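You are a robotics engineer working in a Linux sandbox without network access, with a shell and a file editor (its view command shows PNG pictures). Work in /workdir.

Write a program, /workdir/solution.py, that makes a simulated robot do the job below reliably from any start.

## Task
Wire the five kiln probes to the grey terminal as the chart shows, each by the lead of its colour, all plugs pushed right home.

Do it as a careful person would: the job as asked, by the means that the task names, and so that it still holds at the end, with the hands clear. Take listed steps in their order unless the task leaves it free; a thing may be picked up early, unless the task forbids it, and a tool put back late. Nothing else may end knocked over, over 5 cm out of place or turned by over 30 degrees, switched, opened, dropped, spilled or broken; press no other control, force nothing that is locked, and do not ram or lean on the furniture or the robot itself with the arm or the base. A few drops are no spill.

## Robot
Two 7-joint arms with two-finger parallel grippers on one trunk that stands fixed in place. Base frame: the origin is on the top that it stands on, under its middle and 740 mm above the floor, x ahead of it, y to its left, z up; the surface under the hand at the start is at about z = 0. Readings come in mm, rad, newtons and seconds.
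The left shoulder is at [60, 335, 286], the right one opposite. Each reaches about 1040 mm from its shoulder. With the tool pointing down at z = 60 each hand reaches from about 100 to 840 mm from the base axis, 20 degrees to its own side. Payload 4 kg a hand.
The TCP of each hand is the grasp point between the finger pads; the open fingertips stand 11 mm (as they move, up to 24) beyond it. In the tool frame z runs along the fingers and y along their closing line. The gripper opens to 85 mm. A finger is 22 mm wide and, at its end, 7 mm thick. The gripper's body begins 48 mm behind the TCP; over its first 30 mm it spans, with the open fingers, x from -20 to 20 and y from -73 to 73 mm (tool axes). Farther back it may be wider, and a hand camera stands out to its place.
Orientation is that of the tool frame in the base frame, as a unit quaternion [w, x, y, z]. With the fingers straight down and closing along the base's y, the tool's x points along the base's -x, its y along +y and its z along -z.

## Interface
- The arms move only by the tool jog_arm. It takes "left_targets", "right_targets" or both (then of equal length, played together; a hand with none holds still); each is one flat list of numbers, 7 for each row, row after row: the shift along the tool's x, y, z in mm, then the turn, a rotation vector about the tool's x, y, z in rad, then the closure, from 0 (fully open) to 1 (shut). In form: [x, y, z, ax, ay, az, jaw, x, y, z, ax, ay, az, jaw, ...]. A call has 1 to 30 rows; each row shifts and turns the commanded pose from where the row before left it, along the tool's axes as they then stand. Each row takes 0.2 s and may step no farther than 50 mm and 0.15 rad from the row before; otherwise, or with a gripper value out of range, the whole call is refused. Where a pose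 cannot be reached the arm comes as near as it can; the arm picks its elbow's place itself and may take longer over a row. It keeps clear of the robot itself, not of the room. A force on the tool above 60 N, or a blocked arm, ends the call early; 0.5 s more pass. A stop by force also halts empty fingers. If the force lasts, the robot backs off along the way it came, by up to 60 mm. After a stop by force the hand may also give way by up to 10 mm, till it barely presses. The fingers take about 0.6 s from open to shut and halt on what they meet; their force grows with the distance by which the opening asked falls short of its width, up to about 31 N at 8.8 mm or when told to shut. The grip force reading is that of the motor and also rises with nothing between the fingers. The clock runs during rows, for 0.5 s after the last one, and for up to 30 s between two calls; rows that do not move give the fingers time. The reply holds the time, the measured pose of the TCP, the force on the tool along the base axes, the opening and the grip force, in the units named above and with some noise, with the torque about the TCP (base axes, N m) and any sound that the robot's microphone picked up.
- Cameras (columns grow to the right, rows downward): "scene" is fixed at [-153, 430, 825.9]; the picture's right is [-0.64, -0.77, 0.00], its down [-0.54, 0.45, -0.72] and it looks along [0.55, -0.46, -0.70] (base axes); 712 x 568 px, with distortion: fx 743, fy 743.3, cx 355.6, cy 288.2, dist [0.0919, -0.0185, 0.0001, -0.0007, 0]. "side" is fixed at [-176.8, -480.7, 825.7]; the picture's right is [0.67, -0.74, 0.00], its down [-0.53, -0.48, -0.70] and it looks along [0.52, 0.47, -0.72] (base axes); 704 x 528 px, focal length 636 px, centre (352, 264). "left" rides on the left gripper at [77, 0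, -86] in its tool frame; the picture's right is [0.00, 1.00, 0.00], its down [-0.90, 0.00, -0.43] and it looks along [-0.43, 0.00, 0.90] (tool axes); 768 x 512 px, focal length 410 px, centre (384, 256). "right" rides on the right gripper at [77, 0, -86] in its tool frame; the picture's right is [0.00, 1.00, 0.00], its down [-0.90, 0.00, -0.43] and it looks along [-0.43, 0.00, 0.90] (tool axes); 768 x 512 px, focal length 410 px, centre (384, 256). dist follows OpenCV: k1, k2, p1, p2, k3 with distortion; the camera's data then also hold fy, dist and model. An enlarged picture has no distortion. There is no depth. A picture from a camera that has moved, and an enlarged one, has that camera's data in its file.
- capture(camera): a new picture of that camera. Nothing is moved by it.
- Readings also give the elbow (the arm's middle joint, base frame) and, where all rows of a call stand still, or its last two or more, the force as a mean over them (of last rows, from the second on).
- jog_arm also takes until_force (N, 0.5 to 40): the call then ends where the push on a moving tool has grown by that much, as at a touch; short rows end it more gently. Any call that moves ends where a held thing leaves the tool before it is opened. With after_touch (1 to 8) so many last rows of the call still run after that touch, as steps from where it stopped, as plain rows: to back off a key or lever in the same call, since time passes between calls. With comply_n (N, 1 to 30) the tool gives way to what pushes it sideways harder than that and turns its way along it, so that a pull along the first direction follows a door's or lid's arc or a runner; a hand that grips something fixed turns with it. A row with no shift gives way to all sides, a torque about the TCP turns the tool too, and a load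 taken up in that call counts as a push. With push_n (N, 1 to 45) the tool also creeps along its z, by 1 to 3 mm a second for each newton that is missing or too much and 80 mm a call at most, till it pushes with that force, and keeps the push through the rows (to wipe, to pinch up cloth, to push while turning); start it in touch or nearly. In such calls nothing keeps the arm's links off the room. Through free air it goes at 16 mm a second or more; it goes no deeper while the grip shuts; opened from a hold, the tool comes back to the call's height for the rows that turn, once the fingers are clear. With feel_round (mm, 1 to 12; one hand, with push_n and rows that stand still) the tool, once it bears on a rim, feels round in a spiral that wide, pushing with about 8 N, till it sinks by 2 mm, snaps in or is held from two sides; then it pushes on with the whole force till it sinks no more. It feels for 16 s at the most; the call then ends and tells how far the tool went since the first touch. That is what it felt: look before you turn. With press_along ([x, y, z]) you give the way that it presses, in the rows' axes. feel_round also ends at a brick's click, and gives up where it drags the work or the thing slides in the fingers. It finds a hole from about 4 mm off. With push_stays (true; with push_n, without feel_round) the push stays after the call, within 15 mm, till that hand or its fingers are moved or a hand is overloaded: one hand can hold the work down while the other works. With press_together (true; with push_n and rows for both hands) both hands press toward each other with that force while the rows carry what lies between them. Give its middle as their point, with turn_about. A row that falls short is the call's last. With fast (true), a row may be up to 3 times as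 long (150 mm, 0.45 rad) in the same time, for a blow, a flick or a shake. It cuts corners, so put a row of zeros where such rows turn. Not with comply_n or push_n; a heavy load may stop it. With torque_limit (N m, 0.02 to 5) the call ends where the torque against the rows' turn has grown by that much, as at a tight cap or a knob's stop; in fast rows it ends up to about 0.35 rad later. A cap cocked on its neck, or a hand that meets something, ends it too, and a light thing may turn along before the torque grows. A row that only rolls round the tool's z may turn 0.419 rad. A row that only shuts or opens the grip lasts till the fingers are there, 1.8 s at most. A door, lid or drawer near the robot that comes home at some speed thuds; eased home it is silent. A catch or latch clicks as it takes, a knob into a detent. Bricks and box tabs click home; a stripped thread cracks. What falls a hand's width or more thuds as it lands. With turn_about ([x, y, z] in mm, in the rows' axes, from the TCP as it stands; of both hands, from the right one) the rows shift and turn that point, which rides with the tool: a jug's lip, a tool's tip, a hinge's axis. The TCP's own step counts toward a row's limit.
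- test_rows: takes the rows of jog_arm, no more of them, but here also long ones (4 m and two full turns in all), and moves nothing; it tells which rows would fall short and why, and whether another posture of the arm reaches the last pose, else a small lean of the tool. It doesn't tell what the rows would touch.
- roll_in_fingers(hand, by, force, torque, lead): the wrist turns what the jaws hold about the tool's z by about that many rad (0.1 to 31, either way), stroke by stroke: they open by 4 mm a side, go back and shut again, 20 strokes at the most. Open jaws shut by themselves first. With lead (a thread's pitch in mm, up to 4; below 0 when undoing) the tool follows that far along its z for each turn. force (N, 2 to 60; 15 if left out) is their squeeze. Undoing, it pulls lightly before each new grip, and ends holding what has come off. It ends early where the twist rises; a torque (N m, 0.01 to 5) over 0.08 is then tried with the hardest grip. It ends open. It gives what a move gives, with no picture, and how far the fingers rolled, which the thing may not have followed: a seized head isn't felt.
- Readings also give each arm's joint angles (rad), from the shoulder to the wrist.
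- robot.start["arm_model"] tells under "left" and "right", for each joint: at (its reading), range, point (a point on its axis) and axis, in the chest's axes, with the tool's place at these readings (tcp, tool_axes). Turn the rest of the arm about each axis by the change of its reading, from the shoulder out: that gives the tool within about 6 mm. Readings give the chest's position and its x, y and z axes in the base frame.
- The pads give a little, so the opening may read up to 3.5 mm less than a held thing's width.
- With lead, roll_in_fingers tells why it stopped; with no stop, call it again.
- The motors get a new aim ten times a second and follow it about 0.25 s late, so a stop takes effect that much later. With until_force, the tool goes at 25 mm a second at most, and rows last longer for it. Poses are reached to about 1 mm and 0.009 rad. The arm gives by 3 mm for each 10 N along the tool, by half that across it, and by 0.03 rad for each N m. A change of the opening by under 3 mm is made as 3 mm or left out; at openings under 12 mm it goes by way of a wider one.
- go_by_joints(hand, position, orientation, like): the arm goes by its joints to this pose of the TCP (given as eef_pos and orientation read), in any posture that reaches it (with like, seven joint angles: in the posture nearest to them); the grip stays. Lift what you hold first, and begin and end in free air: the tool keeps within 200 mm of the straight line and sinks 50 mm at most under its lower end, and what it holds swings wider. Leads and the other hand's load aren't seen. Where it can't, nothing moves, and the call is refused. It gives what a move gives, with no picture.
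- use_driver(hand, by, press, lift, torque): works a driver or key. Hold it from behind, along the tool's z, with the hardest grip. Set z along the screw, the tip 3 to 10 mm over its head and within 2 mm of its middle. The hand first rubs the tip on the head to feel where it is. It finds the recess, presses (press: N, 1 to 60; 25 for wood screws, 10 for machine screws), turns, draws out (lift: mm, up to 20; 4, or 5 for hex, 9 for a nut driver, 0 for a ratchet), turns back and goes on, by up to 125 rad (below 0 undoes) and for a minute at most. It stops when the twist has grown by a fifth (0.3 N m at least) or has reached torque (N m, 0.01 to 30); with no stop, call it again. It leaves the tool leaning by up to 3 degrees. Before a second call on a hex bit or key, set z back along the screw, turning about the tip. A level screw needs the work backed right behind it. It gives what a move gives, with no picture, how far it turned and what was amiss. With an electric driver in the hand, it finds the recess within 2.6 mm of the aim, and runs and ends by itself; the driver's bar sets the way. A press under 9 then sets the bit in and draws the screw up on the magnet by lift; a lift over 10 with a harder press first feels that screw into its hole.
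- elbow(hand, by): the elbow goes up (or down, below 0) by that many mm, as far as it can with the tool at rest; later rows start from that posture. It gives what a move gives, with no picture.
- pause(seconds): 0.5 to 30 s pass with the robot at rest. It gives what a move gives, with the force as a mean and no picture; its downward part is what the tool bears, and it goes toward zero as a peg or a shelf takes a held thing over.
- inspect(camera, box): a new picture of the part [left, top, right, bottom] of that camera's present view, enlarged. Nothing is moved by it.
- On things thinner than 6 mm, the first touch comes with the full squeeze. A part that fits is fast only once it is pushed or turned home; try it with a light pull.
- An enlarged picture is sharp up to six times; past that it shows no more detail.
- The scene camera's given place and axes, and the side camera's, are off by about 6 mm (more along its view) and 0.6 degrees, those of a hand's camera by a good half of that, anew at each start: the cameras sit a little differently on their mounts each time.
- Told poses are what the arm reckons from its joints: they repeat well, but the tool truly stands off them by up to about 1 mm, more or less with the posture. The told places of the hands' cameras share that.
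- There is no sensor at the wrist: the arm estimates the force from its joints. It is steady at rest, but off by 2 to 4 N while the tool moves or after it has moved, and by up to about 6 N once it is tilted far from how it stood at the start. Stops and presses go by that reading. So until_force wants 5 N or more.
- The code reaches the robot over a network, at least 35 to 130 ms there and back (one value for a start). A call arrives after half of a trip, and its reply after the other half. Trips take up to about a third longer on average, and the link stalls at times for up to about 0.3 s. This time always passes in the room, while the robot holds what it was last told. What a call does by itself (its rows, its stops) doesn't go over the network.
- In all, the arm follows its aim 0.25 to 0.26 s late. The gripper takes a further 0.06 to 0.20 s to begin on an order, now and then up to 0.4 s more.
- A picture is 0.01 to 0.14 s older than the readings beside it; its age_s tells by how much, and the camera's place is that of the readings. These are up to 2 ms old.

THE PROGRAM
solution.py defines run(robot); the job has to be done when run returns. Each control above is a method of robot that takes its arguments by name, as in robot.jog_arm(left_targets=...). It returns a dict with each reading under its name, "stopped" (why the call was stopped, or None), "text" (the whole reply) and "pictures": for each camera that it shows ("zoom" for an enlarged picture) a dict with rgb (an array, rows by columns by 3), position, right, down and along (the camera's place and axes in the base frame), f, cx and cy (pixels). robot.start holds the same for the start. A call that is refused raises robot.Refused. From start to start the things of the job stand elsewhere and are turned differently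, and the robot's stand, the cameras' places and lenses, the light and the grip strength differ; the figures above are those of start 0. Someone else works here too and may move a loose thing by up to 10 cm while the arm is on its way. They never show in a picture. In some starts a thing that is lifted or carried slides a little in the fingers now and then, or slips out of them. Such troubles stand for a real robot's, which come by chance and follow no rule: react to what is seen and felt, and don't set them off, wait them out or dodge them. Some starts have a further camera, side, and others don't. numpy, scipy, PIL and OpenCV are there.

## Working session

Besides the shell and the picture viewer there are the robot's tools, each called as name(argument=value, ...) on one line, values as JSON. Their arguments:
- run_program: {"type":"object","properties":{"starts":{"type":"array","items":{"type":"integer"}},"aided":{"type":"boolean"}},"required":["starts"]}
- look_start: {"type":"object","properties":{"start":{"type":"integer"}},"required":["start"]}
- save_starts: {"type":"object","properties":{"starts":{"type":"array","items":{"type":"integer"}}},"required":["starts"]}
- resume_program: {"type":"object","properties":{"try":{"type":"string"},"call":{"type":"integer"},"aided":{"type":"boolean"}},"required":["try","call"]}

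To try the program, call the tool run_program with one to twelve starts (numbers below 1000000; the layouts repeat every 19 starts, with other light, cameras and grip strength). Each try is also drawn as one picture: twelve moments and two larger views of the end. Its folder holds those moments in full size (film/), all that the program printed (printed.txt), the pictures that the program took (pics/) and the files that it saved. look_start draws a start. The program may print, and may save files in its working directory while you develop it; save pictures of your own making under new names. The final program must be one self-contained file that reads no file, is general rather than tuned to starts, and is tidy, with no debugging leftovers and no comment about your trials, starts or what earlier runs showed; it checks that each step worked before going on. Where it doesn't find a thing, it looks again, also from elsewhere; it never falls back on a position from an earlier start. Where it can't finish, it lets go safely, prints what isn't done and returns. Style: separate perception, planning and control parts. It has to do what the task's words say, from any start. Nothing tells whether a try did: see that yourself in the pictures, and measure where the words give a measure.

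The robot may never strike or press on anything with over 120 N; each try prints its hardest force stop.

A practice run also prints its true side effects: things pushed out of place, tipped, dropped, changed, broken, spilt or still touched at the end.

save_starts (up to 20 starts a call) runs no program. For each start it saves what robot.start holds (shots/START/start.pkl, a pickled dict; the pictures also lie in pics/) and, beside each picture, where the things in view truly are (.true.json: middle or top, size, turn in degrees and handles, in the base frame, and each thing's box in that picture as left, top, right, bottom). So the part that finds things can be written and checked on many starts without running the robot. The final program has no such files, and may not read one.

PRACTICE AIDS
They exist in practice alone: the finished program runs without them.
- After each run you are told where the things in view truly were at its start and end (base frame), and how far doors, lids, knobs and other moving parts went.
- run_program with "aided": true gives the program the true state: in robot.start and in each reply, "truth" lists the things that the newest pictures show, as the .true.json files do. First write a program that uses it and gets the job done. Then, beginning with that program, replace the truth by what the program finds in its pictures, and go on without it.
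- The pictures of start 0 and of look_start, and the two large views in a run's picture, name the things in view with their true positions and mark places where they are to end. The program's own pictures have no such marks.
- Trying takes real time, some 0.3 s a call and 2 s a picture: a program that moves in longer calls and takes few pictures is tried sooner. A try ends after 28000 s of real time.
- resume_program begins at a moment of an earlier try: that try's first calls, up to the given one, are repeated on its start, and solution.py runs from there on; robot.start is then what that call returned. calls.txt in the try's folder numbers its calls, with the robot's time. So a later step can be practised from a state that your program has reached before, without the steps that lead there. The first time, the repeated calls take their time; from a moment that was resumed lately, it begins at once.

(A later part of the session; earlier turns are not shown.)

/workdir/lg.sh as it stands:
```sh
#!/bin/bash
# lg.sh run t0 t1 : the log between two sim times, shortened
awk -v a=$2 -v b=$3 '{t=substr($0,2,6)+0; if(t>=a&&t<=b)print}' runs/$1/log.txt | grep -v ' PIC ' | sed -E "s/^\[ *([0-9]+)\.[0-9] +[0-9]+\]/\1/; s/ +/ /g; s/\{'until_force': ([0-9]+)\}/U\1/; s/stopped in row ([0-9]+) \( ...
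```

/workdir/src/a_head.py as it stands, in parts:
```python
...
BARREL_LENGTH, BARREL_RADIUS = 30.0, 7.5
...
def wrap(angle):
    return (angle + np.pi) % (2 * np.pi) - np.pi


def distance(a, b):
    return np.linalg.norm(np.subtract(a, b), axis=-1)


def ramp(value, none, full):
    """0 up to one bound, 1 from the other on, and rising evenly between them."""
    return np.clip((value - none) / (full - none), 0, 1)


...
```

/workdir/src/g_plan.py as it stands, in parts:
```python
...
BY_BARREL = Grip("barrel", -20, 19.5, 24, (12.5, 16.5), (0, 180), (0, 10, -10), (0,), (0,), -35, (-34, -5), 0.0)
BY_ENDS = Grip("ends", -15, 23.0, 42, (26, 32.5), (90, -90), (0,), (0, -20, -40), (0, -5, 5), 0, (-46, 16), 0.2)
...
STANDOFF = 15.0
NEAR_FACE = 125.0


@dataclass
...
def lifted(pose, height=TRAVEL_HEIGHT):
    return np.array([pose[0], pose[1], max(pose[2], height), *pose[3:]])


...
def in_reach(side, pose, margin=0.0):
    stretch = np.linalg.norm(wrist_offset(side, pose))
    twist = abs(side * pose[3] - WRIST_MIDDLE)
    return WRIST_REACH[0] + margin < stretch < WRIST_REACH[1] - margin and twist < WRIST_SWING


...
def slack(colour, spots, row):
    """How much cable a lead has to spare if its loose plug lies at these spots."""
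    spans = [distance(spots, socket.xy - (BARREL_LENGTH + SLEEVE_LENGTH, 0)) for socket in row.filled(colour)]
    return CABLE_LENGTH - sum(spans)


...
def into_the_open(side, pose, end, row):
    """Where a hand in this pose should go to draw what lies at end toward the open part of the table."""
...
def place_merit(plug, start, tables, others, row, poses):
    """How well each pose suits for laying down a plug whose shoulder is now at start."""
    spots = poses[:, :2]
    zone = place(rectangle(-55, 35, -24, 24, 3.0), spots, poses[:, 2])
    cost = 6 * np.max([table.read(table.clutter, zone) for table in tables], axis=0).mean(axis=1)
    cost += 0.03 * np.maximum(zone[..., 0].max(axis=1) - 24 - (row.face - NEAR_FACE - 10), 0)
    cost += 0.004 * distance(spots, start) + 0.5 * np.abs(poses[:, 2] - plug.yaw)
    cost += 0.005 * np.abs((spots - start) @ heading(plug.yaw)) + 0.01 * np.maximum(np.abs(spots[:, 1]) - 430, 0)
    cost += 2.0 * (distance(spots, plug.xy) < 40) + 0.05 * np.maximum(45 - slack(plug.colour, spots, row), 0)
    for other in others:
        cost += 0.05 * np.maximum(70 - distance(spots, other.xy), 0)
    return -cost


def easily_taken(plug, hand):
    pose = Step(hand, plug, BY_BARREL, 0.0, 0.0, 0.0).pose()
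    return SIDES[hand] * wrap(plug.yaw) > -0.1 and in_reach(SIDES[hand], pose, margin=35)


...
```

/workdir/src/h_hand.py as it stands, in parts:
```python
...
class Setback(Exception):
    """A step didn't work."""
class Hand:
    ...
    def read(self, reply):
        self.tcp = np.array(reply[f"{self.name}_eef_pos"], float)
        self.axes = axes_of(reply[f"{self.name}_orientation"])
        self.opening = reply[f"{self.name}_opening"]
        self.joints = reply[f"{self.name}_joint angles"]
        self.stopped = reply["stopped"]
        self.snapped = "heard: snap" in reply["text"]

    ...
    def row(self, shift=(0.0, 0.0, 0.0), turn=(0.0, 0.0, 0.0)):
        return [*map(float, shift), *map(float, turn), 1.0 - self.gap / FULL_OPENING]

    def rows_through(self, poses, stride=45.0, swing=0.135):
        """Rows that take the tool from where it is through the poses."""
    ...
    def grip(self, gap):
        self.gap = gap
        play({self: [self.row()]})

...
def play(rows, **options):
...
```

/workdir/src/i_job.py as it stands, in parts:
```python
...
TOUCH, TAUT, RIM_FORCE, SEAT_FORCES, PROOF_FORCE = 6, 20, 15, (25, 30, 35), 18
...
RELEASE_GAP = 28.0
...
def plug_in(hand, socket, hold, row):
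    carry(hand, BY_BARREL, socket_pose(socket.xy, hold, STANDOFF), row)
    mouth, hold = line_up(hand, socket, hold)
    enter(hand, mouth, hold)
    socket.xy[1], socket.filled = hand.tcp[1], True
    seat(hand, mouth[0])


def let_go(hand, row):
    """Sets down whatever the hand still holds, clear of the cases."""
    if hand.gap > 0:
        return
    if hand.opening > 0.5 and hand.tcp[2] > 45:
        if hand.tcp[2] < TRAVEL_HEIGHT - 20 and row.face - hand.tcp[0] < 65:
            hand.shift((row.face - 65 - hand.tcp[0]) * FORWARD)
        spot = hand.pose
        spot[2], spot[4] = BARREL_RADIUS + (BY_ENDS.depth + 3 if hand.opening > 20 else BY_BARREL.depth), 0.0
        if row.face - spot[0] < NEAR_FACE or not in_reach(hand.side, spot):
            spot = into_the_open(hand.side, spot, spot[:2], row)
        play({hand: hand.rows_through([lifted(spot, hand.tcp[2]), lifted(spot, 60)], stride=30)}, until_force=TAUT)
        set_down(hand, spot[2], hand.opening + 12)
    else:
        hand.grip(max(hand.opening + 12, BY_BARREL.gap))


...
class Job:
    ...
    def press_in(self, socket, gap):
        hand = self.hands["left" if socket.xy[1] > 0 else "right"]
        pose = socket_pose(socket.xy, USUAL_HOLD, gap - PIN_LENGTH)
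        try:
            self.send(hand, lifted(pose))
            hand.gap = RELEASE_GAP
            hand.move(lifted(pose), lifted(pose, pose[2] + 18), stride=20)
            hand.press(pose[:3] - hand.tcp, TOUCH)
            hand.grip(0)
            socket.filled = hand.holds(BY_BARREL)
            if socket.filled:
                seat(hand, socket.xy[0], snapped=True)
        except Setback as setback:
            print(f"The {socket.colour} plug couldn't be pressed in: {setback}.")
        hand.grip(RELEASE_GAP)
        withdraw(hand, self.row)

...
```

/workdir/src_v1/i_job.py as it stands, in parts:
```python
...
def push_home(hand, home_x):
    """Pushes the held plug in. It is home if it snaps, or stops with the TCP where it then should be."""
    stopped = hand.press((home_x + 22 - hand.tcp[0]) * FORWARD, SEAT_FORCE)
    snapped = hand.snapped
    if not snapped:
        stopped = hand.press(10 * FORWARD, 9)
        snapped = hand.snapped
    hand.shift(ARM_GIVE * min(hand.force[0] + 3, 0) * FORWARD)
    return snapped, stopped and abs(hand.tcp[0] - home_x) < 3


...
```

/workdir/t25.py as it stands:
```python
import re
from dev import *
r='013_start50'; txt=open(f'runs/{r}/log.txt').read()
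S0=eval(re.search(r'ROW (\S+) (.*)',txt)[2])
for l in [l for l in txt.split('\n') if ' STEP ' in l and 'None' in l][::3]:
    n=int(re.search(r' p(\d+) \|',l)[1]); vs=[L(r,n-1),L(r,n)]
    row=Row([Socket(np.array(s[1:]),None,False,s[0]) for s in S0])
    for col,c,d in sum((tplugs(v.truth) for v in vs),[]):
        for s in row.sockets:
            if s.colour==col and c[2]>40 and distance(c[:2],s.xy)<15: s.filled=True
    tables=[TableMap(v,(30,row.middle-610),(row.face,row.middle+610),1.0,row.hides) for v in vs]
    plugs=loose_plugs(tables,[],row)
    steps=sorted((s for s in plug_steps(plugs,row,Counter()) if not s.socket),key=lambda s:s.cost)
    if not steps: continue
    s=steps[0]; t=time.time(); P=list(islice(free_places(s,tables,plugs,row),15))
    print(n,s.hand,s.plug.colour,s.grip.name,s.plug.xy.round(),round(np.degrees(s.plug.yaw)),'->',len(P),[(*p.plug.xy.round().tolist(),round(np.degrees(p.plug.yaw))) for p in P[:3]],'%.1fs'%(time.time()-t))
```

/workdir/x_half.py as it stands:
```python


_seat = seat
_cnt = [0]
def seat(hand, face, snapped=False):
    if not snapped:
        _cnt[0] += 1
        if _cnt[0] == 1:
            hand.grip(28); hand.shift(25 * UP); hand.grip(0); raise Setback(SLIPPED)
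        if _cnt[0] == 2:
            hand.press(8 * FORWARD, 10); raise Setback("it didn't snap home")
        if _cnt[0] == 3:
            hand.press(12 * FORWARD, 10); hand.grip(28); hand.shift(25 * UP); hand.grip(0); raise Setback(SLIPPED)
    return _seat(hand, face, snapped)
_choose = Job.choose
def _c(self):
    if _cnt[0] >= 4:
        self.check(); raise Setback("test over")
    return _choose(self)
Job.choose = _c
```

run_program(starts=[0,1,21], aided=true)

```text
start 0: the program ran to its end; ended at 641 s after 343 calls; force stops 0; side effects: none; picture: runs/015_start0/film.png
truly, at the start (base frame, mm): red lead middle [337.0, -18.0, 3.0]; red plug middle [334.0, 242.0, 7.0], turned 1.0 degrees; red plug middle [339.0, -278.0, 7.0], turned -180.0 degrees; yellow lead middle [165.0, -3.0, 3.0]; yellow plug middle [143.0, 256.0, 7.0], turned -176.0 degrees; yellow plug middle [188.0, -262.0, 7.0], turned 5.0 degrees; green lead middle [295.0, -13.0, 3.0]; green plug middle [288.0, 247.0, 7.0], turned -179.0 degrees; green plug middle [302.0, -273.0, 7.0], turned 2.0 degrees; black lead middle [417.0, -31.0, 3.0]; black plug middle [425.0, 229.0, 7.0], turned 178.0 degrees; black plug middle [412.0, -291.0, 7.0], turned -1.0 degrees; blue lead middle [267.0, -135.0, 3.0]; blue plug middle [242.0, 123.0, 7.0], turned 6.0 degrees; blue plug middle [291.0, -394.0, 7.0], turned -175.0 degrees; wiring chart middle [715.0, -57.0, 133.0], turned -90.0 degrees
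truly, at the end (base frame, mm): red lead middle [345.0, 193.0, 24.0]; red plug middle [455.0, 350.0, 50.0], turned 90.0 degrees; red plug middle [455.0, 50.0, 50.0], turned -91.0 degrees; yellow lead middle [165.0, 0.0, 3.0]; yellow plug middle [142.0, 258.0, 8.0], turned 173.0 degrees; yellow plug middle [187.0, -259.0, 8.0], turned 14.0 degrees; green lead middle [283.0, -8.0, 3.0]; green plug middle [286.0, 252.0, 8.0], turned 171.0 degrees; green plug middle [304.0, -267.0, 8.0], turned 7.0 degrees; black lead middle [395.0, -31.0, 3.0]; black plug middle [327.0, 191.0, 8.0], turned 179.0 degrees; black plug middle [306.0, -194.0, 8.0], turned 63.0 degrees; blue lead middle [314.0, -220.0, 13.0]; blue plug middle [455.0, -50.0, 50.0], turned -50.0 degrees; blue plug middle [301.0, -469.0, 8.0], turned -174.0 degrees; wiring chart middle [715.0, -57.0, 133.0], turned -90.0 degrees
The red plug needs another try: it slipped out of the fingers.
The red plug needs another try: it didn't snap home.
The red plug needs another try: it slipped out of the fingers.
The red plug needs another try: the arm didn't get there.
The red plug needs another try: it slipped out of the fingers.
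Not done: test over.

start 1: the program ran to its end; ended at 332 s after 198 calls; force stops 0; side effects: none; picture: runs/015_start1/film.png
truly, at the start (base frame, mm): red lead middle [434.0, -95.0, 3.0]; red plug middle [437.0, 165.0, 7.0], turned 0.0 degrees; red plug middle [430.0, -355.0, 7.0], turned 179.0 degrees; yellow lead middle [205.0, 94.0, 3.0]; yellow plug middle [219.0, 353.0, 7.0], turned 177.0 degrees; yellow plug middle [193.0, -166.0, 7.0], turned -2.0 degrees; green lead middle [316.0, -119.0, 3.0]; green plug middle [293.0, 140.0, 8.0], turned -7.0 degrees; green plug middle [337.0, -377.0, 7.0], turned -176.0 degrees; black lead middle [389.0, -10.0, 3.0]; black plug middle [359.0, 249.0, 7.0], turned -174.0 degrees; black plug middle [421.0, -268.0, 7.0], turned 7.0 degrees; blue lead middle [284.0, 6.0, 3.0]; blue plug middle [313.0, 264.0, 7.0], turned -6.0 degrees; blue plug middle [254.0, -252.0, 7.0], turned 173.0 degrees; wiring chart middle [700.0, -81.0, 133.0], turned -94.0 degrees
truly, at the end (base frame, mm): red lead middle [355.0, 31.0, 17.0]; red plug middle [446.0, 184.0, 8.0], turned 164.0 degrees; red plug middle [455.0, 50.0, 50.0], turned 91.0 degrees; yellow lead middle [205.0, 94.0, 3.0]; yellow plug middle [219.0, 353.0, 7.0], turned 177.0 degrees; yellow plug middle [192.0, -166.0, 8.0], turned -1.0 degrees; green lead middle [336.0, 16.0, 25.0]; green plug middle [283.0, 159.0, 8.0], turned 2.0 degrees; green plug middle [455.0, 100.0, 50.0], turned -100.0 degrees; black lead middle [298.0, -51.0, 7.0]; black plug middle [422.0, -126.0, 8.0], turned 83.0 degrees; black plug middle [255.0, -175.0, 8.0], turned 48.0 degrees; blue lead middle [284.0, 6.0, 3.0]; blue plug middle [314.0, 264.0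, 8.0], turned 2.0 degrees; blue plug middle [255.0, -253.0, 8.0], turned 169.0 degrees; wiring chart middle [700.0, -81.0, 133.0], turned -94.0 degrees
The black plug needs another try: it slipped out of the fingers.
The black plug needs another try: it didn't snap home.
The red plug needs another try: it slipped out of the fingers.
Not done: test over.

start 21: the program ran to its end; ended at 364 s after 190 calls; force stops 0; side effects: none; picture: runs/015_start21/film.png
truly, at the start (base frame, mm): red lead middle [415.0, -15.0, 4.0]; red plug middle [400.0, 243.0, 7.0], turned 179.0 degrees; red plug middle [418.0, -274.0, 7.0], turned 2.0 degrees; yellow lead middle [348.0, 202.0, 3.0]; yellow plug middle [305.0, 458.0, 7.0], turned -170.0 degrees; yellow plug middle [410.0, -50.0, 8.0], turned 12.0 degrees; green lead middle [296.0, 74.0, 3.0]; green plug middle [291.0, 335.0, 7.0], turned -179.0 degrees; green plug middle [301.0, -185.0, 7.0], turned 2.0 degrees; black lead middle [401.0, 103.0, 3.0]; black plug middle [426.0, 360.0, 7.0], turned 174.0 degrees; black plug middle [373.0, -154.0, 7.0], turned -3.0 degrees; blue lead middle [238.0, 56.0, 3.0]; blue plug middle [256.0, 315.0, 7.0], turned -4.0 degrees; blue plug middle [218.0, -204.0, 7.0], turned 175.0 degrees; wiring chart middle [714.0, 55.0, 133.0], turned -90.0 degrees
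truly, at the end (base frame, mm): red lead middle [331.0, 269.0, 14.0]; red plug middle [455.0, 450.0, 50.0], turned -64.0 degrees; red plug middle [318.0, 15.0, 8.0], turned -175.0 degrees; yellow lead middle [311.0, 113.0, 5.0]; yellow plug middle [332.0, 370.0, 8.0], turned -178.0 degrees; yellow plug middle [247.0, -137.0, 8.0], turned 159.0 degrees; green lead middle [292.0, 74.0, 3.0]; green plug middle [294.0, 334.0, 8.0], turned 180.0 degrees; green plug middle [302.0, -186.0, 8.0], turned 1.0 degrees; black lead middle [315.0, -50.0, 25.0]; black plug middle [455.0, 0.0, 50.0], turned -90.0 degrees; black plug middle [450.0, -115.0, 50.0], turned -90.0 degrees; blue lead middle [233.0, 58.0, 3.0]; blue plug middle [257.0, 316.0, 8.0], turned 10.0 degrees; blue plug middle [219.0, -201.0, 8.0], turned 170.0 degrees; wiring chart middle [714.0, 55.0, 133.0], turned -90.0 degrees
The black plug needs another try: it slipped out of the fingers.
The black plug needs another try: it didn't snap home.
The black plug needs another try: it slipped out of the fingers.
Not done: test over.
```

```bash
cd /workdir && awk '/PRINT/{f=1} f' runs/015_start21/log.txt | sed 's/ q \[[^]]*\]//' | grep -E "STEP|CHECK|PRINT|until_force': (25|18|30|35|10)|snap" | cut -c1-190 | head -60
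```

```text
[ 130.4   167] PRINT The black plug needs another try: it slipped out of the fingers.
[ 135.4   172] CHECK p023 []
[ 135.4   173] CHECK p024 [('black', 46.5)]
[ 144.7   180] #93   jog r 13 {'until_force': 25} [437.1, -114.8, 68.5] yaw 0.2 pitch -1.9 F [2.0, 0.2, -1.2] op 14.7 30.8 stopped in row 8 (right hand): force 
[ 146.4   183] #94   jog r 10 {'until_force': 18} [445.7, -114.6, 69.1] yaw 0.2 pitch -1.9 F [7.9, 0.6, 0.7] op 14.7 30.4 stopped in row 5 (right hand): force 
[ 162.1   196] STEP left black barrel at [344. 319.] yaw 82 turn 0 pitch 0 aside 0 -> [462.   0.] cost -3.25 risk 0.20 p026 | seen red(341,-274,-95;1.0) red(390,234,56;1.0) yellow(318,380,99
[ 195.5   251] #113   jog l 3 {'until_force': 10} [424.9, 0.3, 71.4] yaw -0.5 pitch -0.3 F [-4.9, 3.0, -1.2] op 14.7 30.8  
[ 195.5   251] PRINT The black plug needs another try: it didn't snap home.
[ 224.1   287] CHECK p029 []
[ 224.1   288] CHECK p030 [('black', 31.0), ('black', -1.0)]
[ 226.0   290] CHECK p031 []
[ 226.0   291] CHECK p032 [('black', 31.0), ('black', -1.0)]
[ 228.0   293] CHECK p033 []
[ 228.0   295] CHECK p034 [('black', 31.0), ('black', -1.0)]
[ 230.3   301] STEP left black barrel at [255.   6.] yaw 0 turn 0 pitch 0 aside 0 -> [462.   0.] cost 0.53 risk 0.18 p036 | seen red(341,-274,-95;1.0) red(389,234,56;1.0) yellow(243,-147,-10
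[ 260.4   355] #143   jog l 4 {'until_force': 10} [426.4, 0.1, 71.3] yaw 0.2 pitch -0.3 F [-5.3, 1.9, -0.2] op 14.7 30.4  
[ 264.1   358] PRINT The black plug needs another try: it slipped out of the fingers.
[ 279.1   371] CHECK p039 []
[ 279.1   372] CHECK p040 [('black', 30.5), ('black', 38.5)]
[ 288.9   380] #157   jog r 11 {'until_force': 25} [446.6, 0.6, 69.9] yaw 0.1 pitch -1.4 F [-2.8, 0.6, -1.0] op 14.7 30.8 stopped in row 9 (right hand): force ['heard: snap']
[ 290.4   383] #158   jog r 7 {'until_force': 18} [446.6, 0.5, 69.9] yaw 0.1 pitch -1.4 F [-2.6, 0.6, -0.8] op 14.7 31.1 stopped in row 4 (right hand): force 
[ 305.4   396] STEP left red barrel at [391. 235.] yaw 56 turn 0 pitch 0 aside 0 -> [455. 450.] cost -0.98 risk 0.00 p042 | seen red(341,-274,-95;1.0) red(391,235,56;1.0) yellow(245,-145,-10
[ 339.2   453] #177   jog l 13 {'until_force': 25} [444.6, 450.3, 68.4] yaw 0.1 pitch -2.1 F [4.0, 1.0, -3.7] op 14.7 30.3 stopped in row 11 (left hand): force ['heard: snap']
[ 340.8   455] #178   jog l 7 {'until_force': 18} [444.9, 450.4, 68.1] yaw 0.0 pitch -2.6 F [-0.6, 0.0, -0.6] op 14.7 30.7 stopped in row 5 (left hand): force  
[ 346.1   461] #182   jog l 9 {'until_force': 30} [445.1, 450.5, 66.6] yaw 0.1 pitch -4.4 F [-1.2, 1.1, 0.1] op 14.7 30.9 stopped in row 8 (left hand): force  
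[ 347.5   462] #183   jog l 7 {'until_force': 18} [445.1, 450.5, 66.6] yaw 0.1 pitch -4.4 F [-0.9, 0.9, -0.5] op 14.7 30.9 stopped in row 4 (left hand): force  
[ 362.3   476] CHECK p045 [('red', 31.0)]
[ 362.3   477] CHECK p046 [('black', 30.5), ('black', 26.0)]
[ 362.3   477] PRINT Not done: test over.
```

```bash
cd /workdir && for r in 015_start0 015_start1; do echo $r; awk '/PRINT/{f=1} f' runs/$r/log.txt | sed 's/ q \[[^]]*\]//' | grep -E "STEP|CHECK|PRINT|snap" | cut -c1-150 | head -50; done
```

```text
015_start0
[  40.0    52] PRINT The red plug needs another try: it slipped out of the fingers.
[  46.5    57] CHECK p014 [('red', 50.5)]
[  46.5    58] CHECK p015 []
[  72.0    84] STEP left red barrel at [334. 344.] yaw 78 turn 0 pitch 0 aside 0 -> [460. 351.] cost -1.41 risk 0.00 p017 | seen red(334,344,78;0.9) y
[  97.7   124] PRINT The red plug needs another try: it didn't snap home.
[ 125.9   157] CHECK p020 [('red', -1.0), ('red', 40.5)]
[ 125.9   158] CHECK p021 []
[ 127.3   160] CHECK p022 [('red', -1.0), ('red', 40.5)]
[ 127.3   161] CHECK p023 []
[ 129.6   163] CHECK p024 [('red', -1.0), ('red', 40.5)]
[ 129.6   164] CHECK p025 []
[ 138.6   172] #84   jog l 11 {'until_force': 25} [439.9, 49.9, 69.1] yaw -0.3 pitch -0.8 F [5.8, 0.4, 0.4] op 14.8 30.4 stopped in row 7 (left hand):
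[ 154.9   187] STEP left red ends at [310. 194.] yaw -30 turn 90 pitch 0 aside -5 -> None cost 0.74 risk 0.00 p027 | seen red(310,194,-30;0.9) yellow(
[ 185.3   228] STEP left red ends at [312. 148.] yaw -36 turn 90 pitch 0 aside 0 -> None cost 1.32 risk 0.00 p030 | seen red(312,148,-36;1.0) yellow(1
[ 219.1   280] STEP left red ends at [230.  49.] yaw -49 turn 90 pitch 0 aside 0 -> None cost 2.23 risk 0.00 p033 | seen red(230,49,-49;0.9) yellow(18
[ 251.0   328] STEP left red ends at [184.  -8.] yaw -46 turn 90 pitch 0 aside 0 -> None cost 3.07 risk 0.00 p036 | seen red(184,-8,-46;0.9) yellow(18
[ 282.4   384] STEP left red ends at [120. -59.] yaw -35 turn 90 pitch 0 aside 0 -> None cost 4.05 risk 0.00 p041 | seen red(120,-59,-35;0.8) yellow(1
[ 294.4   395] PRINT The red plug needs another try: it slipped out of the fingers.
[ 302.8   407] STEP right red ends at [111. -59.] yaw -41 turn -90 pitch 0 aside 0 -> None cost 4.92 risk 0.00 p046 | seen red(111,-59,-41;0.8) yellow
[ 336.6   455] STEP right red ends at [122. -40.] yaw -26 turn -90 pitch 0 aside 0 -> None cost 5.56 risk 0.00 p051 | seen red(122,-40,-26;0.9) yellow
[ 370.1   518] STEP left red barrel at [131. -39.] yaw -22 turn 10 pitch 0 aside 0 -> [460. 350.] cost 1.08 risk 0.00 p056 | seen red(131,-39,-22;0.9)
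[ 381.2   531] PRINT The red plug needs another try: the arm didn't get there.
[ 389.2   552] STEP left red cable at [189.  67.] yaw -15 turn 0 pitch 0 aside 0 -> None cost 6.37 risk 0.02 p061 | seen red(119,-35,-25;0.9) yellow(1
[ 418.0   605] STEP left red barrel at [152. -26.] yaw -90 turn 0 pitch 0 aside 0 -> [460. 350.] cost 5.31 risk 0.19 p064 | seen red(152,-26,-90;1.0) 
[ 468.8   663] PRINT The red plug needs another try: it slipped out of the fingers.
[ 482.1   673] CHECK p067 [('red', 40.5), ('red', 32.5)]
[ 482.1   674] CHECK p068 []
[ 492.0   684] #280   jog l 11 {'until_force': 25} [441.5, 349.9, 68.5] yaw -0.1 pitch -1.1 F [-1.3, 3.2, -1.1] op 14.8 30.5 stopped in row 8 (left ha
[ 509.1   701] STEP left black ends at [424. 234.] yaw 91 turn -90 pitch 0 aside 0 -> None cost -0.09 risk 0.00 p070 | seen yellow(186,-264,-86;1.0) y
[ 551.1   760] STEP right black ends at [ 408. -298.] yaw -108 turn 90 pitch 0 aside 0 -> None cost 0.69 risk 0.00 p073 | seen yellow(186,-264,-86;1.0
[ 592.8   814] STEP left blue barrel at [224.  71.] yaw 110 turn 0 pitch 0 aside 0 -> [459. -49.] cost 0.70 risk 0.01 p076 | seen yellow(186,-264,-86;
[ 623.6   858] #335   jog l 13 {'until_force': 25} [442.2, -50.3, 69.3] yaw -0.3 pitch -0.7 F [-1.6, 2.3, -5.4] op 14.8 31.1 stopped in row 11 (left h
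[ 639.5   873] CHECK p079 [('red', 28.5), ('red', 29.5)]
[ 639.5   874] CHECK p080 [('blue', 29.0)]
[ 639.5   874] PRINT Not done: test over.
015_start1
[  80.0   116] PRINT The black plug needs another try: it slipped out of the fingers.
[  86.4   122] CHECK p020 []
[  86.4   123] CHECK p021 [('black', 49.5)]
[ 111.0   148] STEP right black barrel at [ 328. -262.] yaw -112 turn 0 pitch 0 aside 0 -> [ 459. -216.] cost -1.30 risk 0.13 p023 | seen red(344,-313
[ 136.1   189] PRINT The black plug needs another try: it didn't snap home.
[ 165.4   221] CHECK p026 []
[ 165.4   222] CHECK p027 [('black', -1.0), ('black', -1.0)]
[ 166.9   223] CHECK p028 []
[ 166.9   224] CHECK p029 [('black', -1.0), ('black', -1.0)]
[ 168.8   226] CHECK p030 []
[ 168.8   227] CHECK p031 [('black', -1.0), ('black', -1.0)]
[ 170.3   233] STEP right red barrel at [ 354. -323.] yaw -77 turn 0 pitch 0 aside 0 -> [458.  52.] cost 0.41 risk 0.22 p033 | seen red(354,-323,-77;1
[ 191.9   267] PRINT The red plug needs another try: it slipped out of the fingers.
[ 196.6   272] CHECK p036 [('red', 42.5)]
[ 196.6   273] CHECK p037 []
[ 206.2   282] #139   jog l 11 {'until_force': 25} [440.7, 50.1, 68.7] yaw -0.2 pitch -0.7 F [3.0, 1.3, -0.7] op 14.8 25.6 stopped in row 9 (left hand
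[ 223.1   298] STEP left red ends at [447. 190.] yaw 74 turn 90 pitch -20 aside 5 -> None cost -0.55 risk 0.00 p039 | seen red(447,190,74;0.6) yellow(
[ 235.2   311] STEP right red ends at [448. 187.] yaw 74 turn 90 pitch -40 aside 5 -> None cost -0.11 risk 0.00 p042 | seen red(448,187,74;0.6) yellow
[ 251.2   326] STEP left red neck at [406.  73.] yaw 38 turn 0 pitch 0 aside 0 -> None cost -0.61 risk 0.00 p045 | seen red(406,73,38;0.4) yellow(189,
[ 258.7   336] STEP left red barrel at [373.  48.] yaw 47 turn 0 pitch 0 aside 0 -> [459. 352.] cost -1.50 risk 2.01 p048 | seen red(373,48,47;0.4) ye
[ 272.9   358] STEP right green barrel at [ 337. -384.] yaw -84 turn 0 pitch 0 aside 0 -> [458. 102.] cost 7.77 risk 0.01 p055 | seen yellow(189,-169,
[ 314.8   425] #190   jog r 14 {'until_force': 25} [443.8, 99.7, 68.9] yaw 0.5 pitch -2.0 F [1.2, 1.7, -0.5] op 14.8 25.2 stopped in row 12 (right han
[ 330.1   437] CHECK p058 [('red', 30.5), ('green', 30.0)]
[ 330.1   438] CHECK p059 []
[ 330.1   438] PRINT Not done: test over.
```

```bash
cd /workdir && W=200 ./lg.sh 015_start0 97 420 | sed 's/ q \[[^]]*\]//' | grep -E "STEP|PLACE|CLOSE|PRINT" | cut -c1-150; cat steps.py | head -30; python3 steps.py 015_start0 26 64
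```

```text
97 PRINT The red plug needs another try: it didn't snap home.
154 STEP left red ends at [310. 194.] yaw -30 turn 90 pitch 0 aside -5 -> None cost 0.74 risk 0.00 p027 
159 CLOSE [311.92 191.31] yaw -36 score 1.00 TRUE red plug [308.0, 194.0, 8.0] rel [ -4.3 -14.2 121.7] tilt 83
170 PLACE [312. 150.62] yaw 14
185 STEP left red ends at [312. 148.] yaw -36 turn 90 pitch 0 aside 0 -> None cost 1.32 risk 0.00 p030 
189 CLOSE [313.24 145.86] yaw -36 score 1.00 TRUE red plug [310.0, 148.0, 8.0] rel [ 3. -13.2 122.2] tilt 90
200 PLACE [237. 45.62] yaw 14
219 STEP left red ends at [230. 49.] yaw -49 turn 90 pitch 0 aside 0 -> None cost 2.23 risk 0.00 p033 
223 CLOSE [232.38 45.75] yaw -48 score 1.00 TRUE red plug [229.0, 49.0, 8.0] rel [ -0. -14.4 121.8] tilt 90
234 PLACE [192. 15.62] yaw 2
251 STEP left red ends at [184. -8.] yaw -46 turn 90 pitch 0 aside 0 -> None cost 3.07 risk 0.00 p036 
255 CLOSE [184.39 -8.65] yaw -54 score 1.00 TRUE red plug [182.0, -4.0, 8.0] rel [ -0.4 -10.2 121.4] tilt 81
265 PLACE [132. -44.38] yaw -4
282 STEP left red ends at [120. -59.] yaw -35 turn 90 pitch 0 aside 0 -> None cost 4.05 risk 0.00 p041 
286 CLOSE [124.11 -62.53] yaw -36 score 0.98 TRUE red plug [120.0, -60.0, 8.0] rel [ 2.1 -19.2 120.6] tilt 90
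294 PRINT The red plug needs another try: it slipped out of the fingers.
302 STEP right red ends at [111. -59.] yaw -41 turn -90 pitch 0 aside 0 -> None cost 4.92 risk 0.00 p046 
309 CLOSE [113.32 -62.99] yaw -41 score 1.00 TRUE red plug [110.0, -60.0, 8.0] rel [ -0.2 12.9 119.6] tilt 90
320 PLACE [132. 0.62] yaw 9
336 STEP right red ends at [122. -40.] yaw -26 turn -90 pitch 0 aside 0 -> None cost 5.56 risk 0.00 p051 
343 CLOSE [126.62 -43.49] yaw -26 score 1.00 TRUE red plug [122.0, -41.0, 8.0] rel [ -1. 13.9 119.8] tilt 90
353 PLACE [132. 0.62] yaw -1
370 STEP left red barrel at [131. -39.] yaw -22 turn 10 pitch 0 aside 0 -> [460. 350.] cost 1.08 risk 0.00 p056 
374 CLOSE [136.54 -42.12] yaw -21 score 0.50 TRUE red plug [131.0, -40.0, 7.0] rel [-17.9 -6.4 119.6] tilt 90
381 PRINT The red plug needs another try: the arm didn't get there.
389 STEP left red cable at [189. 67.] yaw -15 turn 0 pitch 0 aside 0 -> None cost 6.37 risk 0.02 p061 
394 CLOSE [165.29 73.97] yaw -10 score 0.85 TRUE red plug [118.0, -36.0, 7.0] rel [ 27.7 -116.9 121.5] tilt 90
418 STEP left red barrel at [152. -26.] yaw -90 turn 0 pitch 0 aside 0 -> [460. 350.] cost 5.31 risk 0.19 p064 
# steps.py RUN first last : top views of the table before each step
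import sys,re
from dev import *
run=sys.argv[1]; a,b=int(sys.argv[2]),int(sys.argv[3])
txt=open(f'runs/{run}/log.txt').read().split('\n')
face=[float(l.split('ROW')[1].split()[0]) for l in txt if ' ROW ' in l][0]
pics={}
S=[];recent=[]
for l in txt:
    m=re.search(r"PIC p(\d+) capture \{'camera': '(\w+)'",l)
    if m: recent.append(int(m[1]))
    if ' CLOSE' in l or ' HOLD' in l or ' ROW ' in l: recent=[]
    if ' STEP ' in l: S.append([l,recent[:2],[]]); recent=[]
    elif S and re.search('CLOSE none|PLACE|PRINT',l): S[-1][2].append(l[15:])
ims=[];cell=1.5
for k,(l,ns,ex) in enumerate(S):
    if not a<=k<=b or len(ns)<2: continue
    pts=at_height(mesh((40,-480),(face+20,480),cell),7.5)
    vl,vr=(L(run,n) for n in ns)
    w=(pts[...,1]>0)[...,None]
    im=bgr(np.where(w,vl.sample(pts),vr.sample(pts)))[::-1,::-1].copy()
    P=lambda q:(int((480-q[1])/cell),int((face+20-q[0])/cell))
    m=re.search(r'STEP (\w+) (\w+) (\w+) at \[([^\]]*)\].*-> (\[[^\]]*\]|None) cost (\S+)',l)
    xy=np.array(m[4].split(),float); cv2.circle(im,P(xy),14,(255,0,255),1)
    to=None
    if m[5]!='None': to=np.array(m[5][1:-1].split(),float)
    for e in ex:
        if e.startswith('PLACE'): to=np.array(re.search(r'\[(.*)\]',e)[1].split(),float)
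    if to is not None: cv2.arrowedLine(im,P(xy),P(to),(255,0,255),1,cv2.LINE_AA,tipLength=0.05)
    t=f"{k} t{l[1:7].strip()} {m[1][0]} {m[2]} {m[3]} {m[6]} "+" ".join('none' if 'none' in e else e.split(':')[-1][:22] for e in ex if not e.startswith('PLACE'))Traceback (most recent call last):
  File "/workdir/steps.py", line 33, in <module>
    mont(ims,3,'view/a.png',1.0); print(len(S),'steps')
    ~~~~^^^^^^^^^^^^^^^^^^^^^^^^
  File "/workdir/mont.py", line 5, in mont
    h=max(i.shape[0] for i in ims); w=max(i.shape[1] for i in ims)
ValueError: max() iterable argument is empty
```

View /workdir/view/a.png

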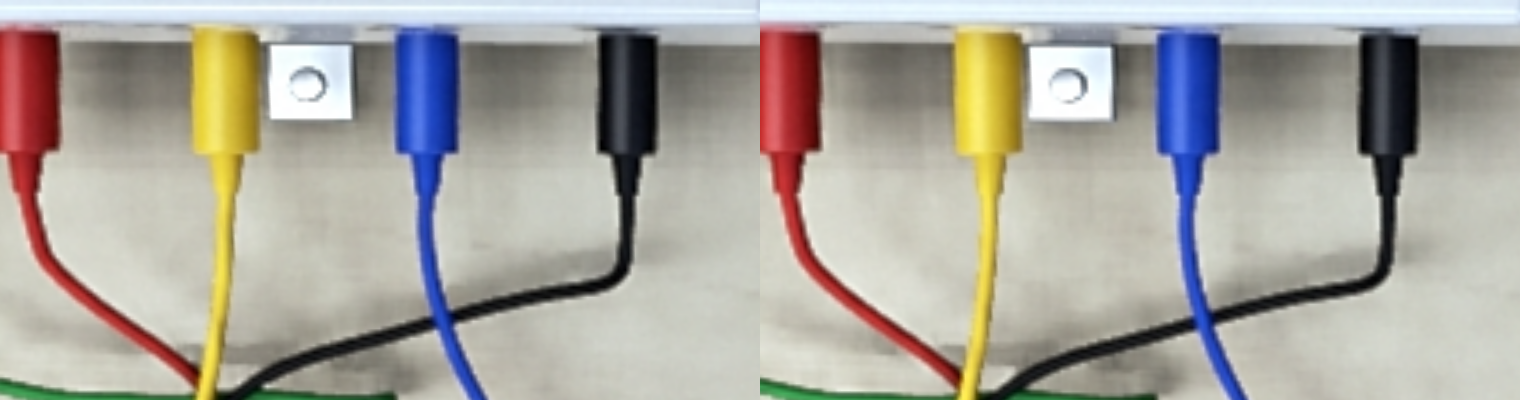

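```bash
cd /workdir && python3 steps.py 015_start0 1 12
```

```text
15 steps
```

View /workdir/view/a.png

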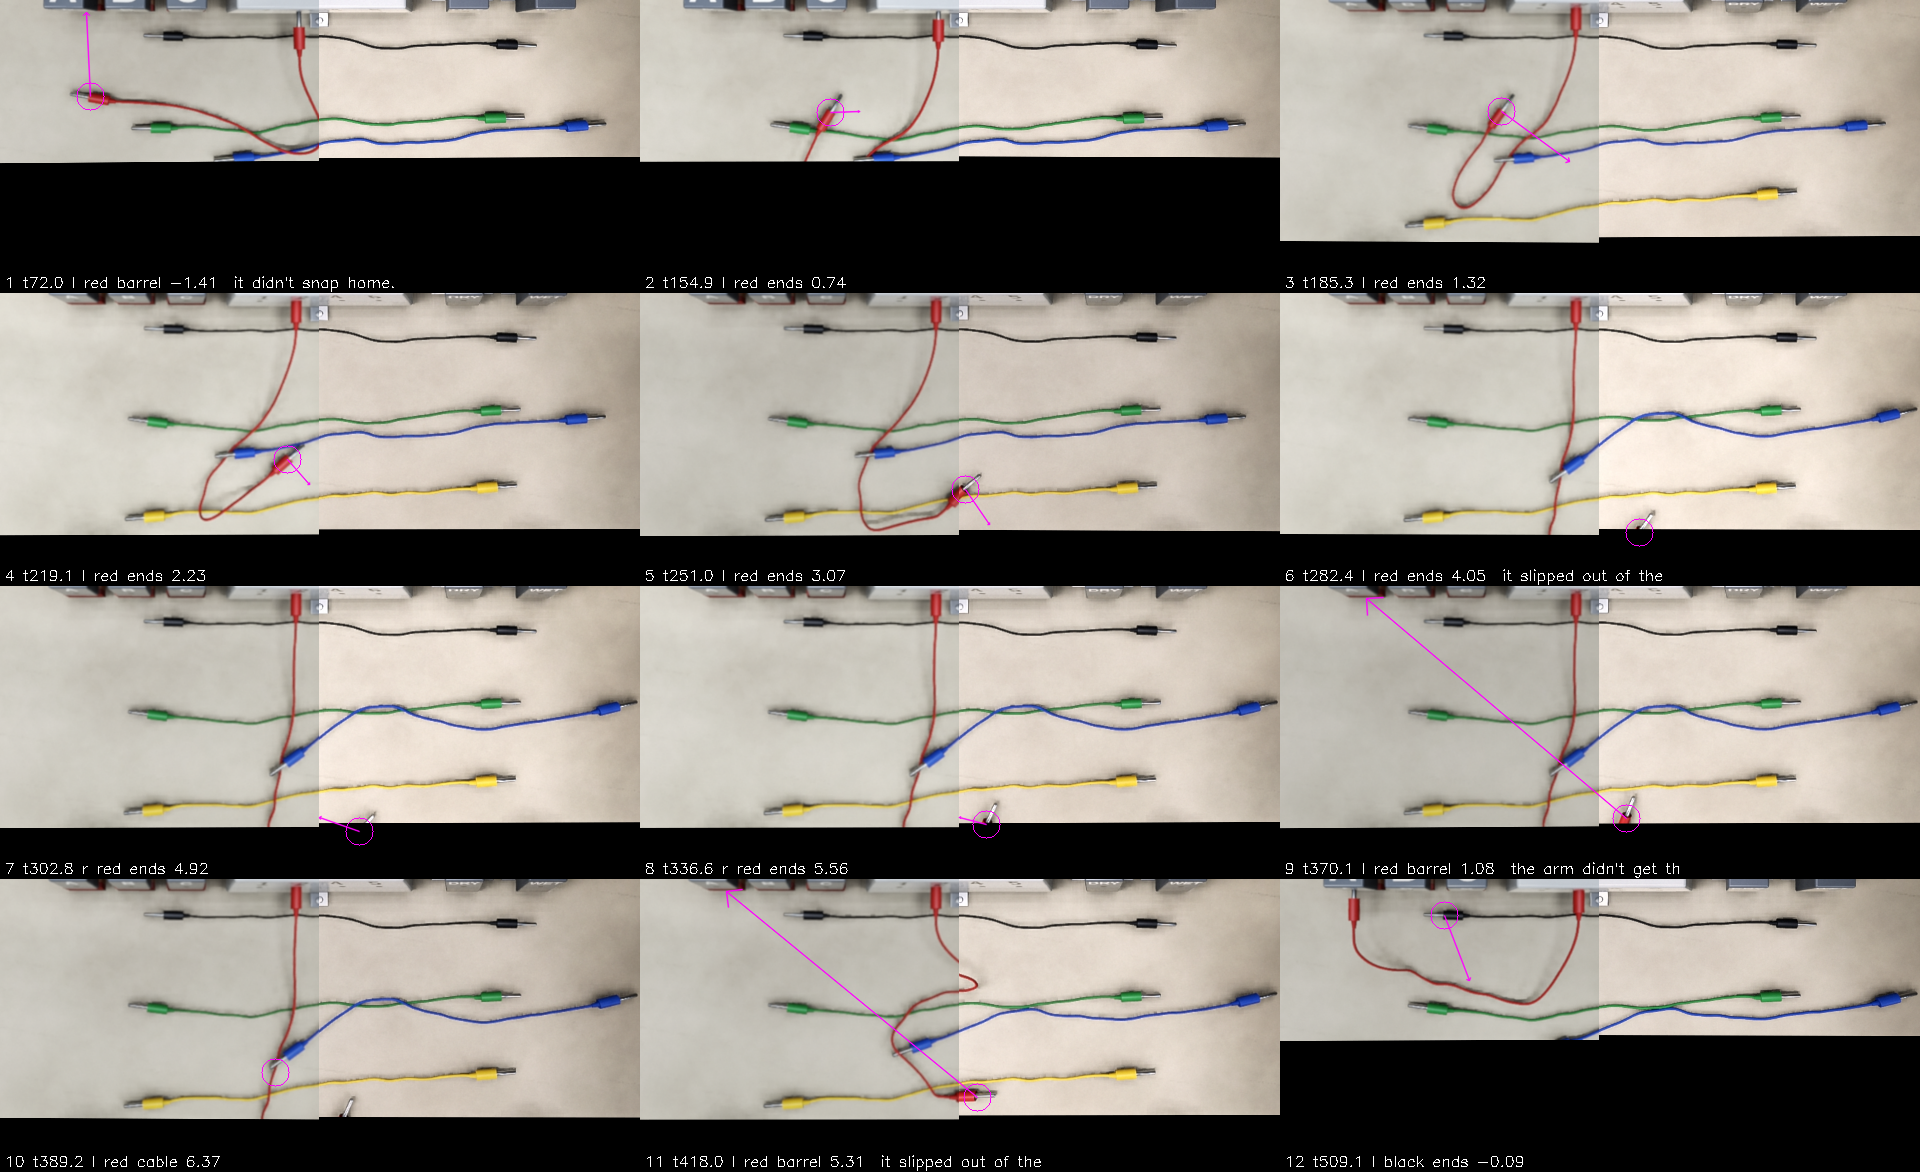

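```bash
cd /workdir && python3 - <<'E'
def sub(f,a,b):
    s=open(f).read(); assert s.count(a)==1,(f,a,s.count(a)); open(f,'w').write(s.replace(a,b))
sub('src/i_job.py','''def seat(hand, face, snapped=False):
    """Pushes the held plug in till it has snapped and goes no farther, and lets go.

    If it slides so far in the fingers that they may bear on the case, they take it again farther back.
    """
''','''def seat(hand, face):
    """Pushes the held plug in till it goes no farther, and tells whether it snapped.

    If it slides so far in the fingers that they may bear on the case, they take it again farther back.
    """
    snapped = False
''')
sub('src/i_job.py','''    if not snapped:
        raise Setback("it didn't snap home")
    hand.grip(RELEASE_GAP)
''','''    return snapped
''')
sub('src/i_job.py','''    seat(hand, mouth[0])
''','''    if not seat(hand, mouth[0]):
        raise Setback("it didn't snap home")
    hand.grip(RELEASE_GAP)
''')
sub('src/i_job.py','''seat(hand, socket.xy[0], snapped=True)''','''seat(hand, socket.xy[0])''')
sub('src/i_job.py','''        spot[2], spot[4] = BARREL_RADIUS + (BY_ENDS.depth + 3 if hand.opening > 20 else BY_BARREL.depth), 0.0
        if row.face - spot[0] < NEAR_FACE or not in_reach(hand.side, spot):
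            spot = into_the_open(hand.side, spot, spot[:2], row)
        play({hand: hand.rows_through([lifted(spot, hand.tcp[2]), lifted(spot, 60)], stride=30)}, until_force=TAUT)
''','''        spot[2] = BARREL_RADIUS + (BY_ENDS.depth + 3 if hand.opening > 20 else BY_BARREL.depth)
        spot[3:] = hand.side * max(hand.side * spot[3], SPRING_BACK), 0.0
        if row.face - spot[0] < NEAR_FACE or not in_reach(hand.side, spot):
            spot = into_the_open(hand.side, spot, spot[:2], row)
        way = [lifted(hand.pose), lifted(spot), lifted(spot, 60)]
        play({hand: hand.rows_through(way, stride=30)}, until_force=TAUT)
''')
sub('src/g_plan.py','''NEAR_FACE = 125.0
''','''NEAR_FACE = 125.0
SPRING_BACK = 0.6  # how far its cable may turn a plug that is let go
''')
sub('src/g_plan.py','''wrap(plug.yaw) > -0.1 and''','''wrap(plug.yaw) > SPRING_BACK and''')
sub('src/g_plan.py','''    cost += 2.0 * (distance(spots, plug.xy) < 40) + 0.05 * np.maximum(45 - slack(plug.colour, spots, row), 0)
''','''    spare = slack(plug.colour, spots, row)
    cost += 2.0 * (distance(spots, plug.xy) < 40) + 0.05 * np.maximum(45 - spare, 0) + ramp(spare, 150, 400)
''')
E
sed -i 's/def seat(hand, face, snapped=False):/def seat(hand, face):/; s/if not snapped:/if __import__("sys")._getframe(1).f_code.co_name == "plug_in":/; s/_seat(hand, face, snapped)/_seat(hand, face)/' x_half.py
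cat > x_fail.py <<'E'


_enter = enter
_seen = Counter()
def enter(hand, mouth, hold):
    key = int(round(mouth[1] / 25)); _seen[key] += 1
    if not any(_seen[k] > 1 for k in (key - 1, key, key + 1)) and sum(_seen[k] for k in (key - 1, key, key + 1)) == 1:
        raise Setback("test refusal")
    return _enter(hand, mouth, hold)
E
python3 t25.py; ./build.sh dev x_fail.py
```

```text
11 left black ends [304. 361.] 93 -> 15 [(162.0, 81.0, 93), (162.0, 21.0, 93), (267.0, 141.0, 93)] 0.2s
23 left black ends [283. 258.] 73 -> 15 [(162.0, 66.0, 73), (207.0, 96.0, 73), (162.0, 81.0, 123)] 0.1s
43 left yellow ends [273. 526.] 118 -> 4 [(222.0, 111.0, 93), (222.0, 111.0, 143), (267.0, 141.0, 93)] 0.1s
52 left yellow ends [268. 508.] 148 -> 4 [(222.0, 111.0, 98), (222.0, 96.0, 148), (267.0, 141.0, 98)] 0.1s
72 left red ends [249. 203.] 90 -> 15 [(207.0, 96.0, 90), (162.0, 66.0, 90), (207.0, 36.0, 90)] 0.2s
99 left green barrel [214.  69.] 17 -> 15 [(162.0, 6.0, 42), (192.0, -99.0, 42), (132.0, -39.0, 42)] 0.1s
126 right red ends [218. 184.] 76 -> 12 [(132.0, 66.0, 76), (162.0, 21.0, 76), (162.0, -39.0, 76)] 0.4s
145 left red ends [190. 121.] 90 -> 15 [(132.0, 66.0, 90), (162.0, 21.0, 90), (132.0, 66.0, 140)] 0.2s
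162 right blue barrel [124. 144.] 96 -> 15 [(162.0, 81.0, 96), (132.0, 36.0, 96), (132.0, 66.0, 146)] 0.1s
1676 solution.py
```

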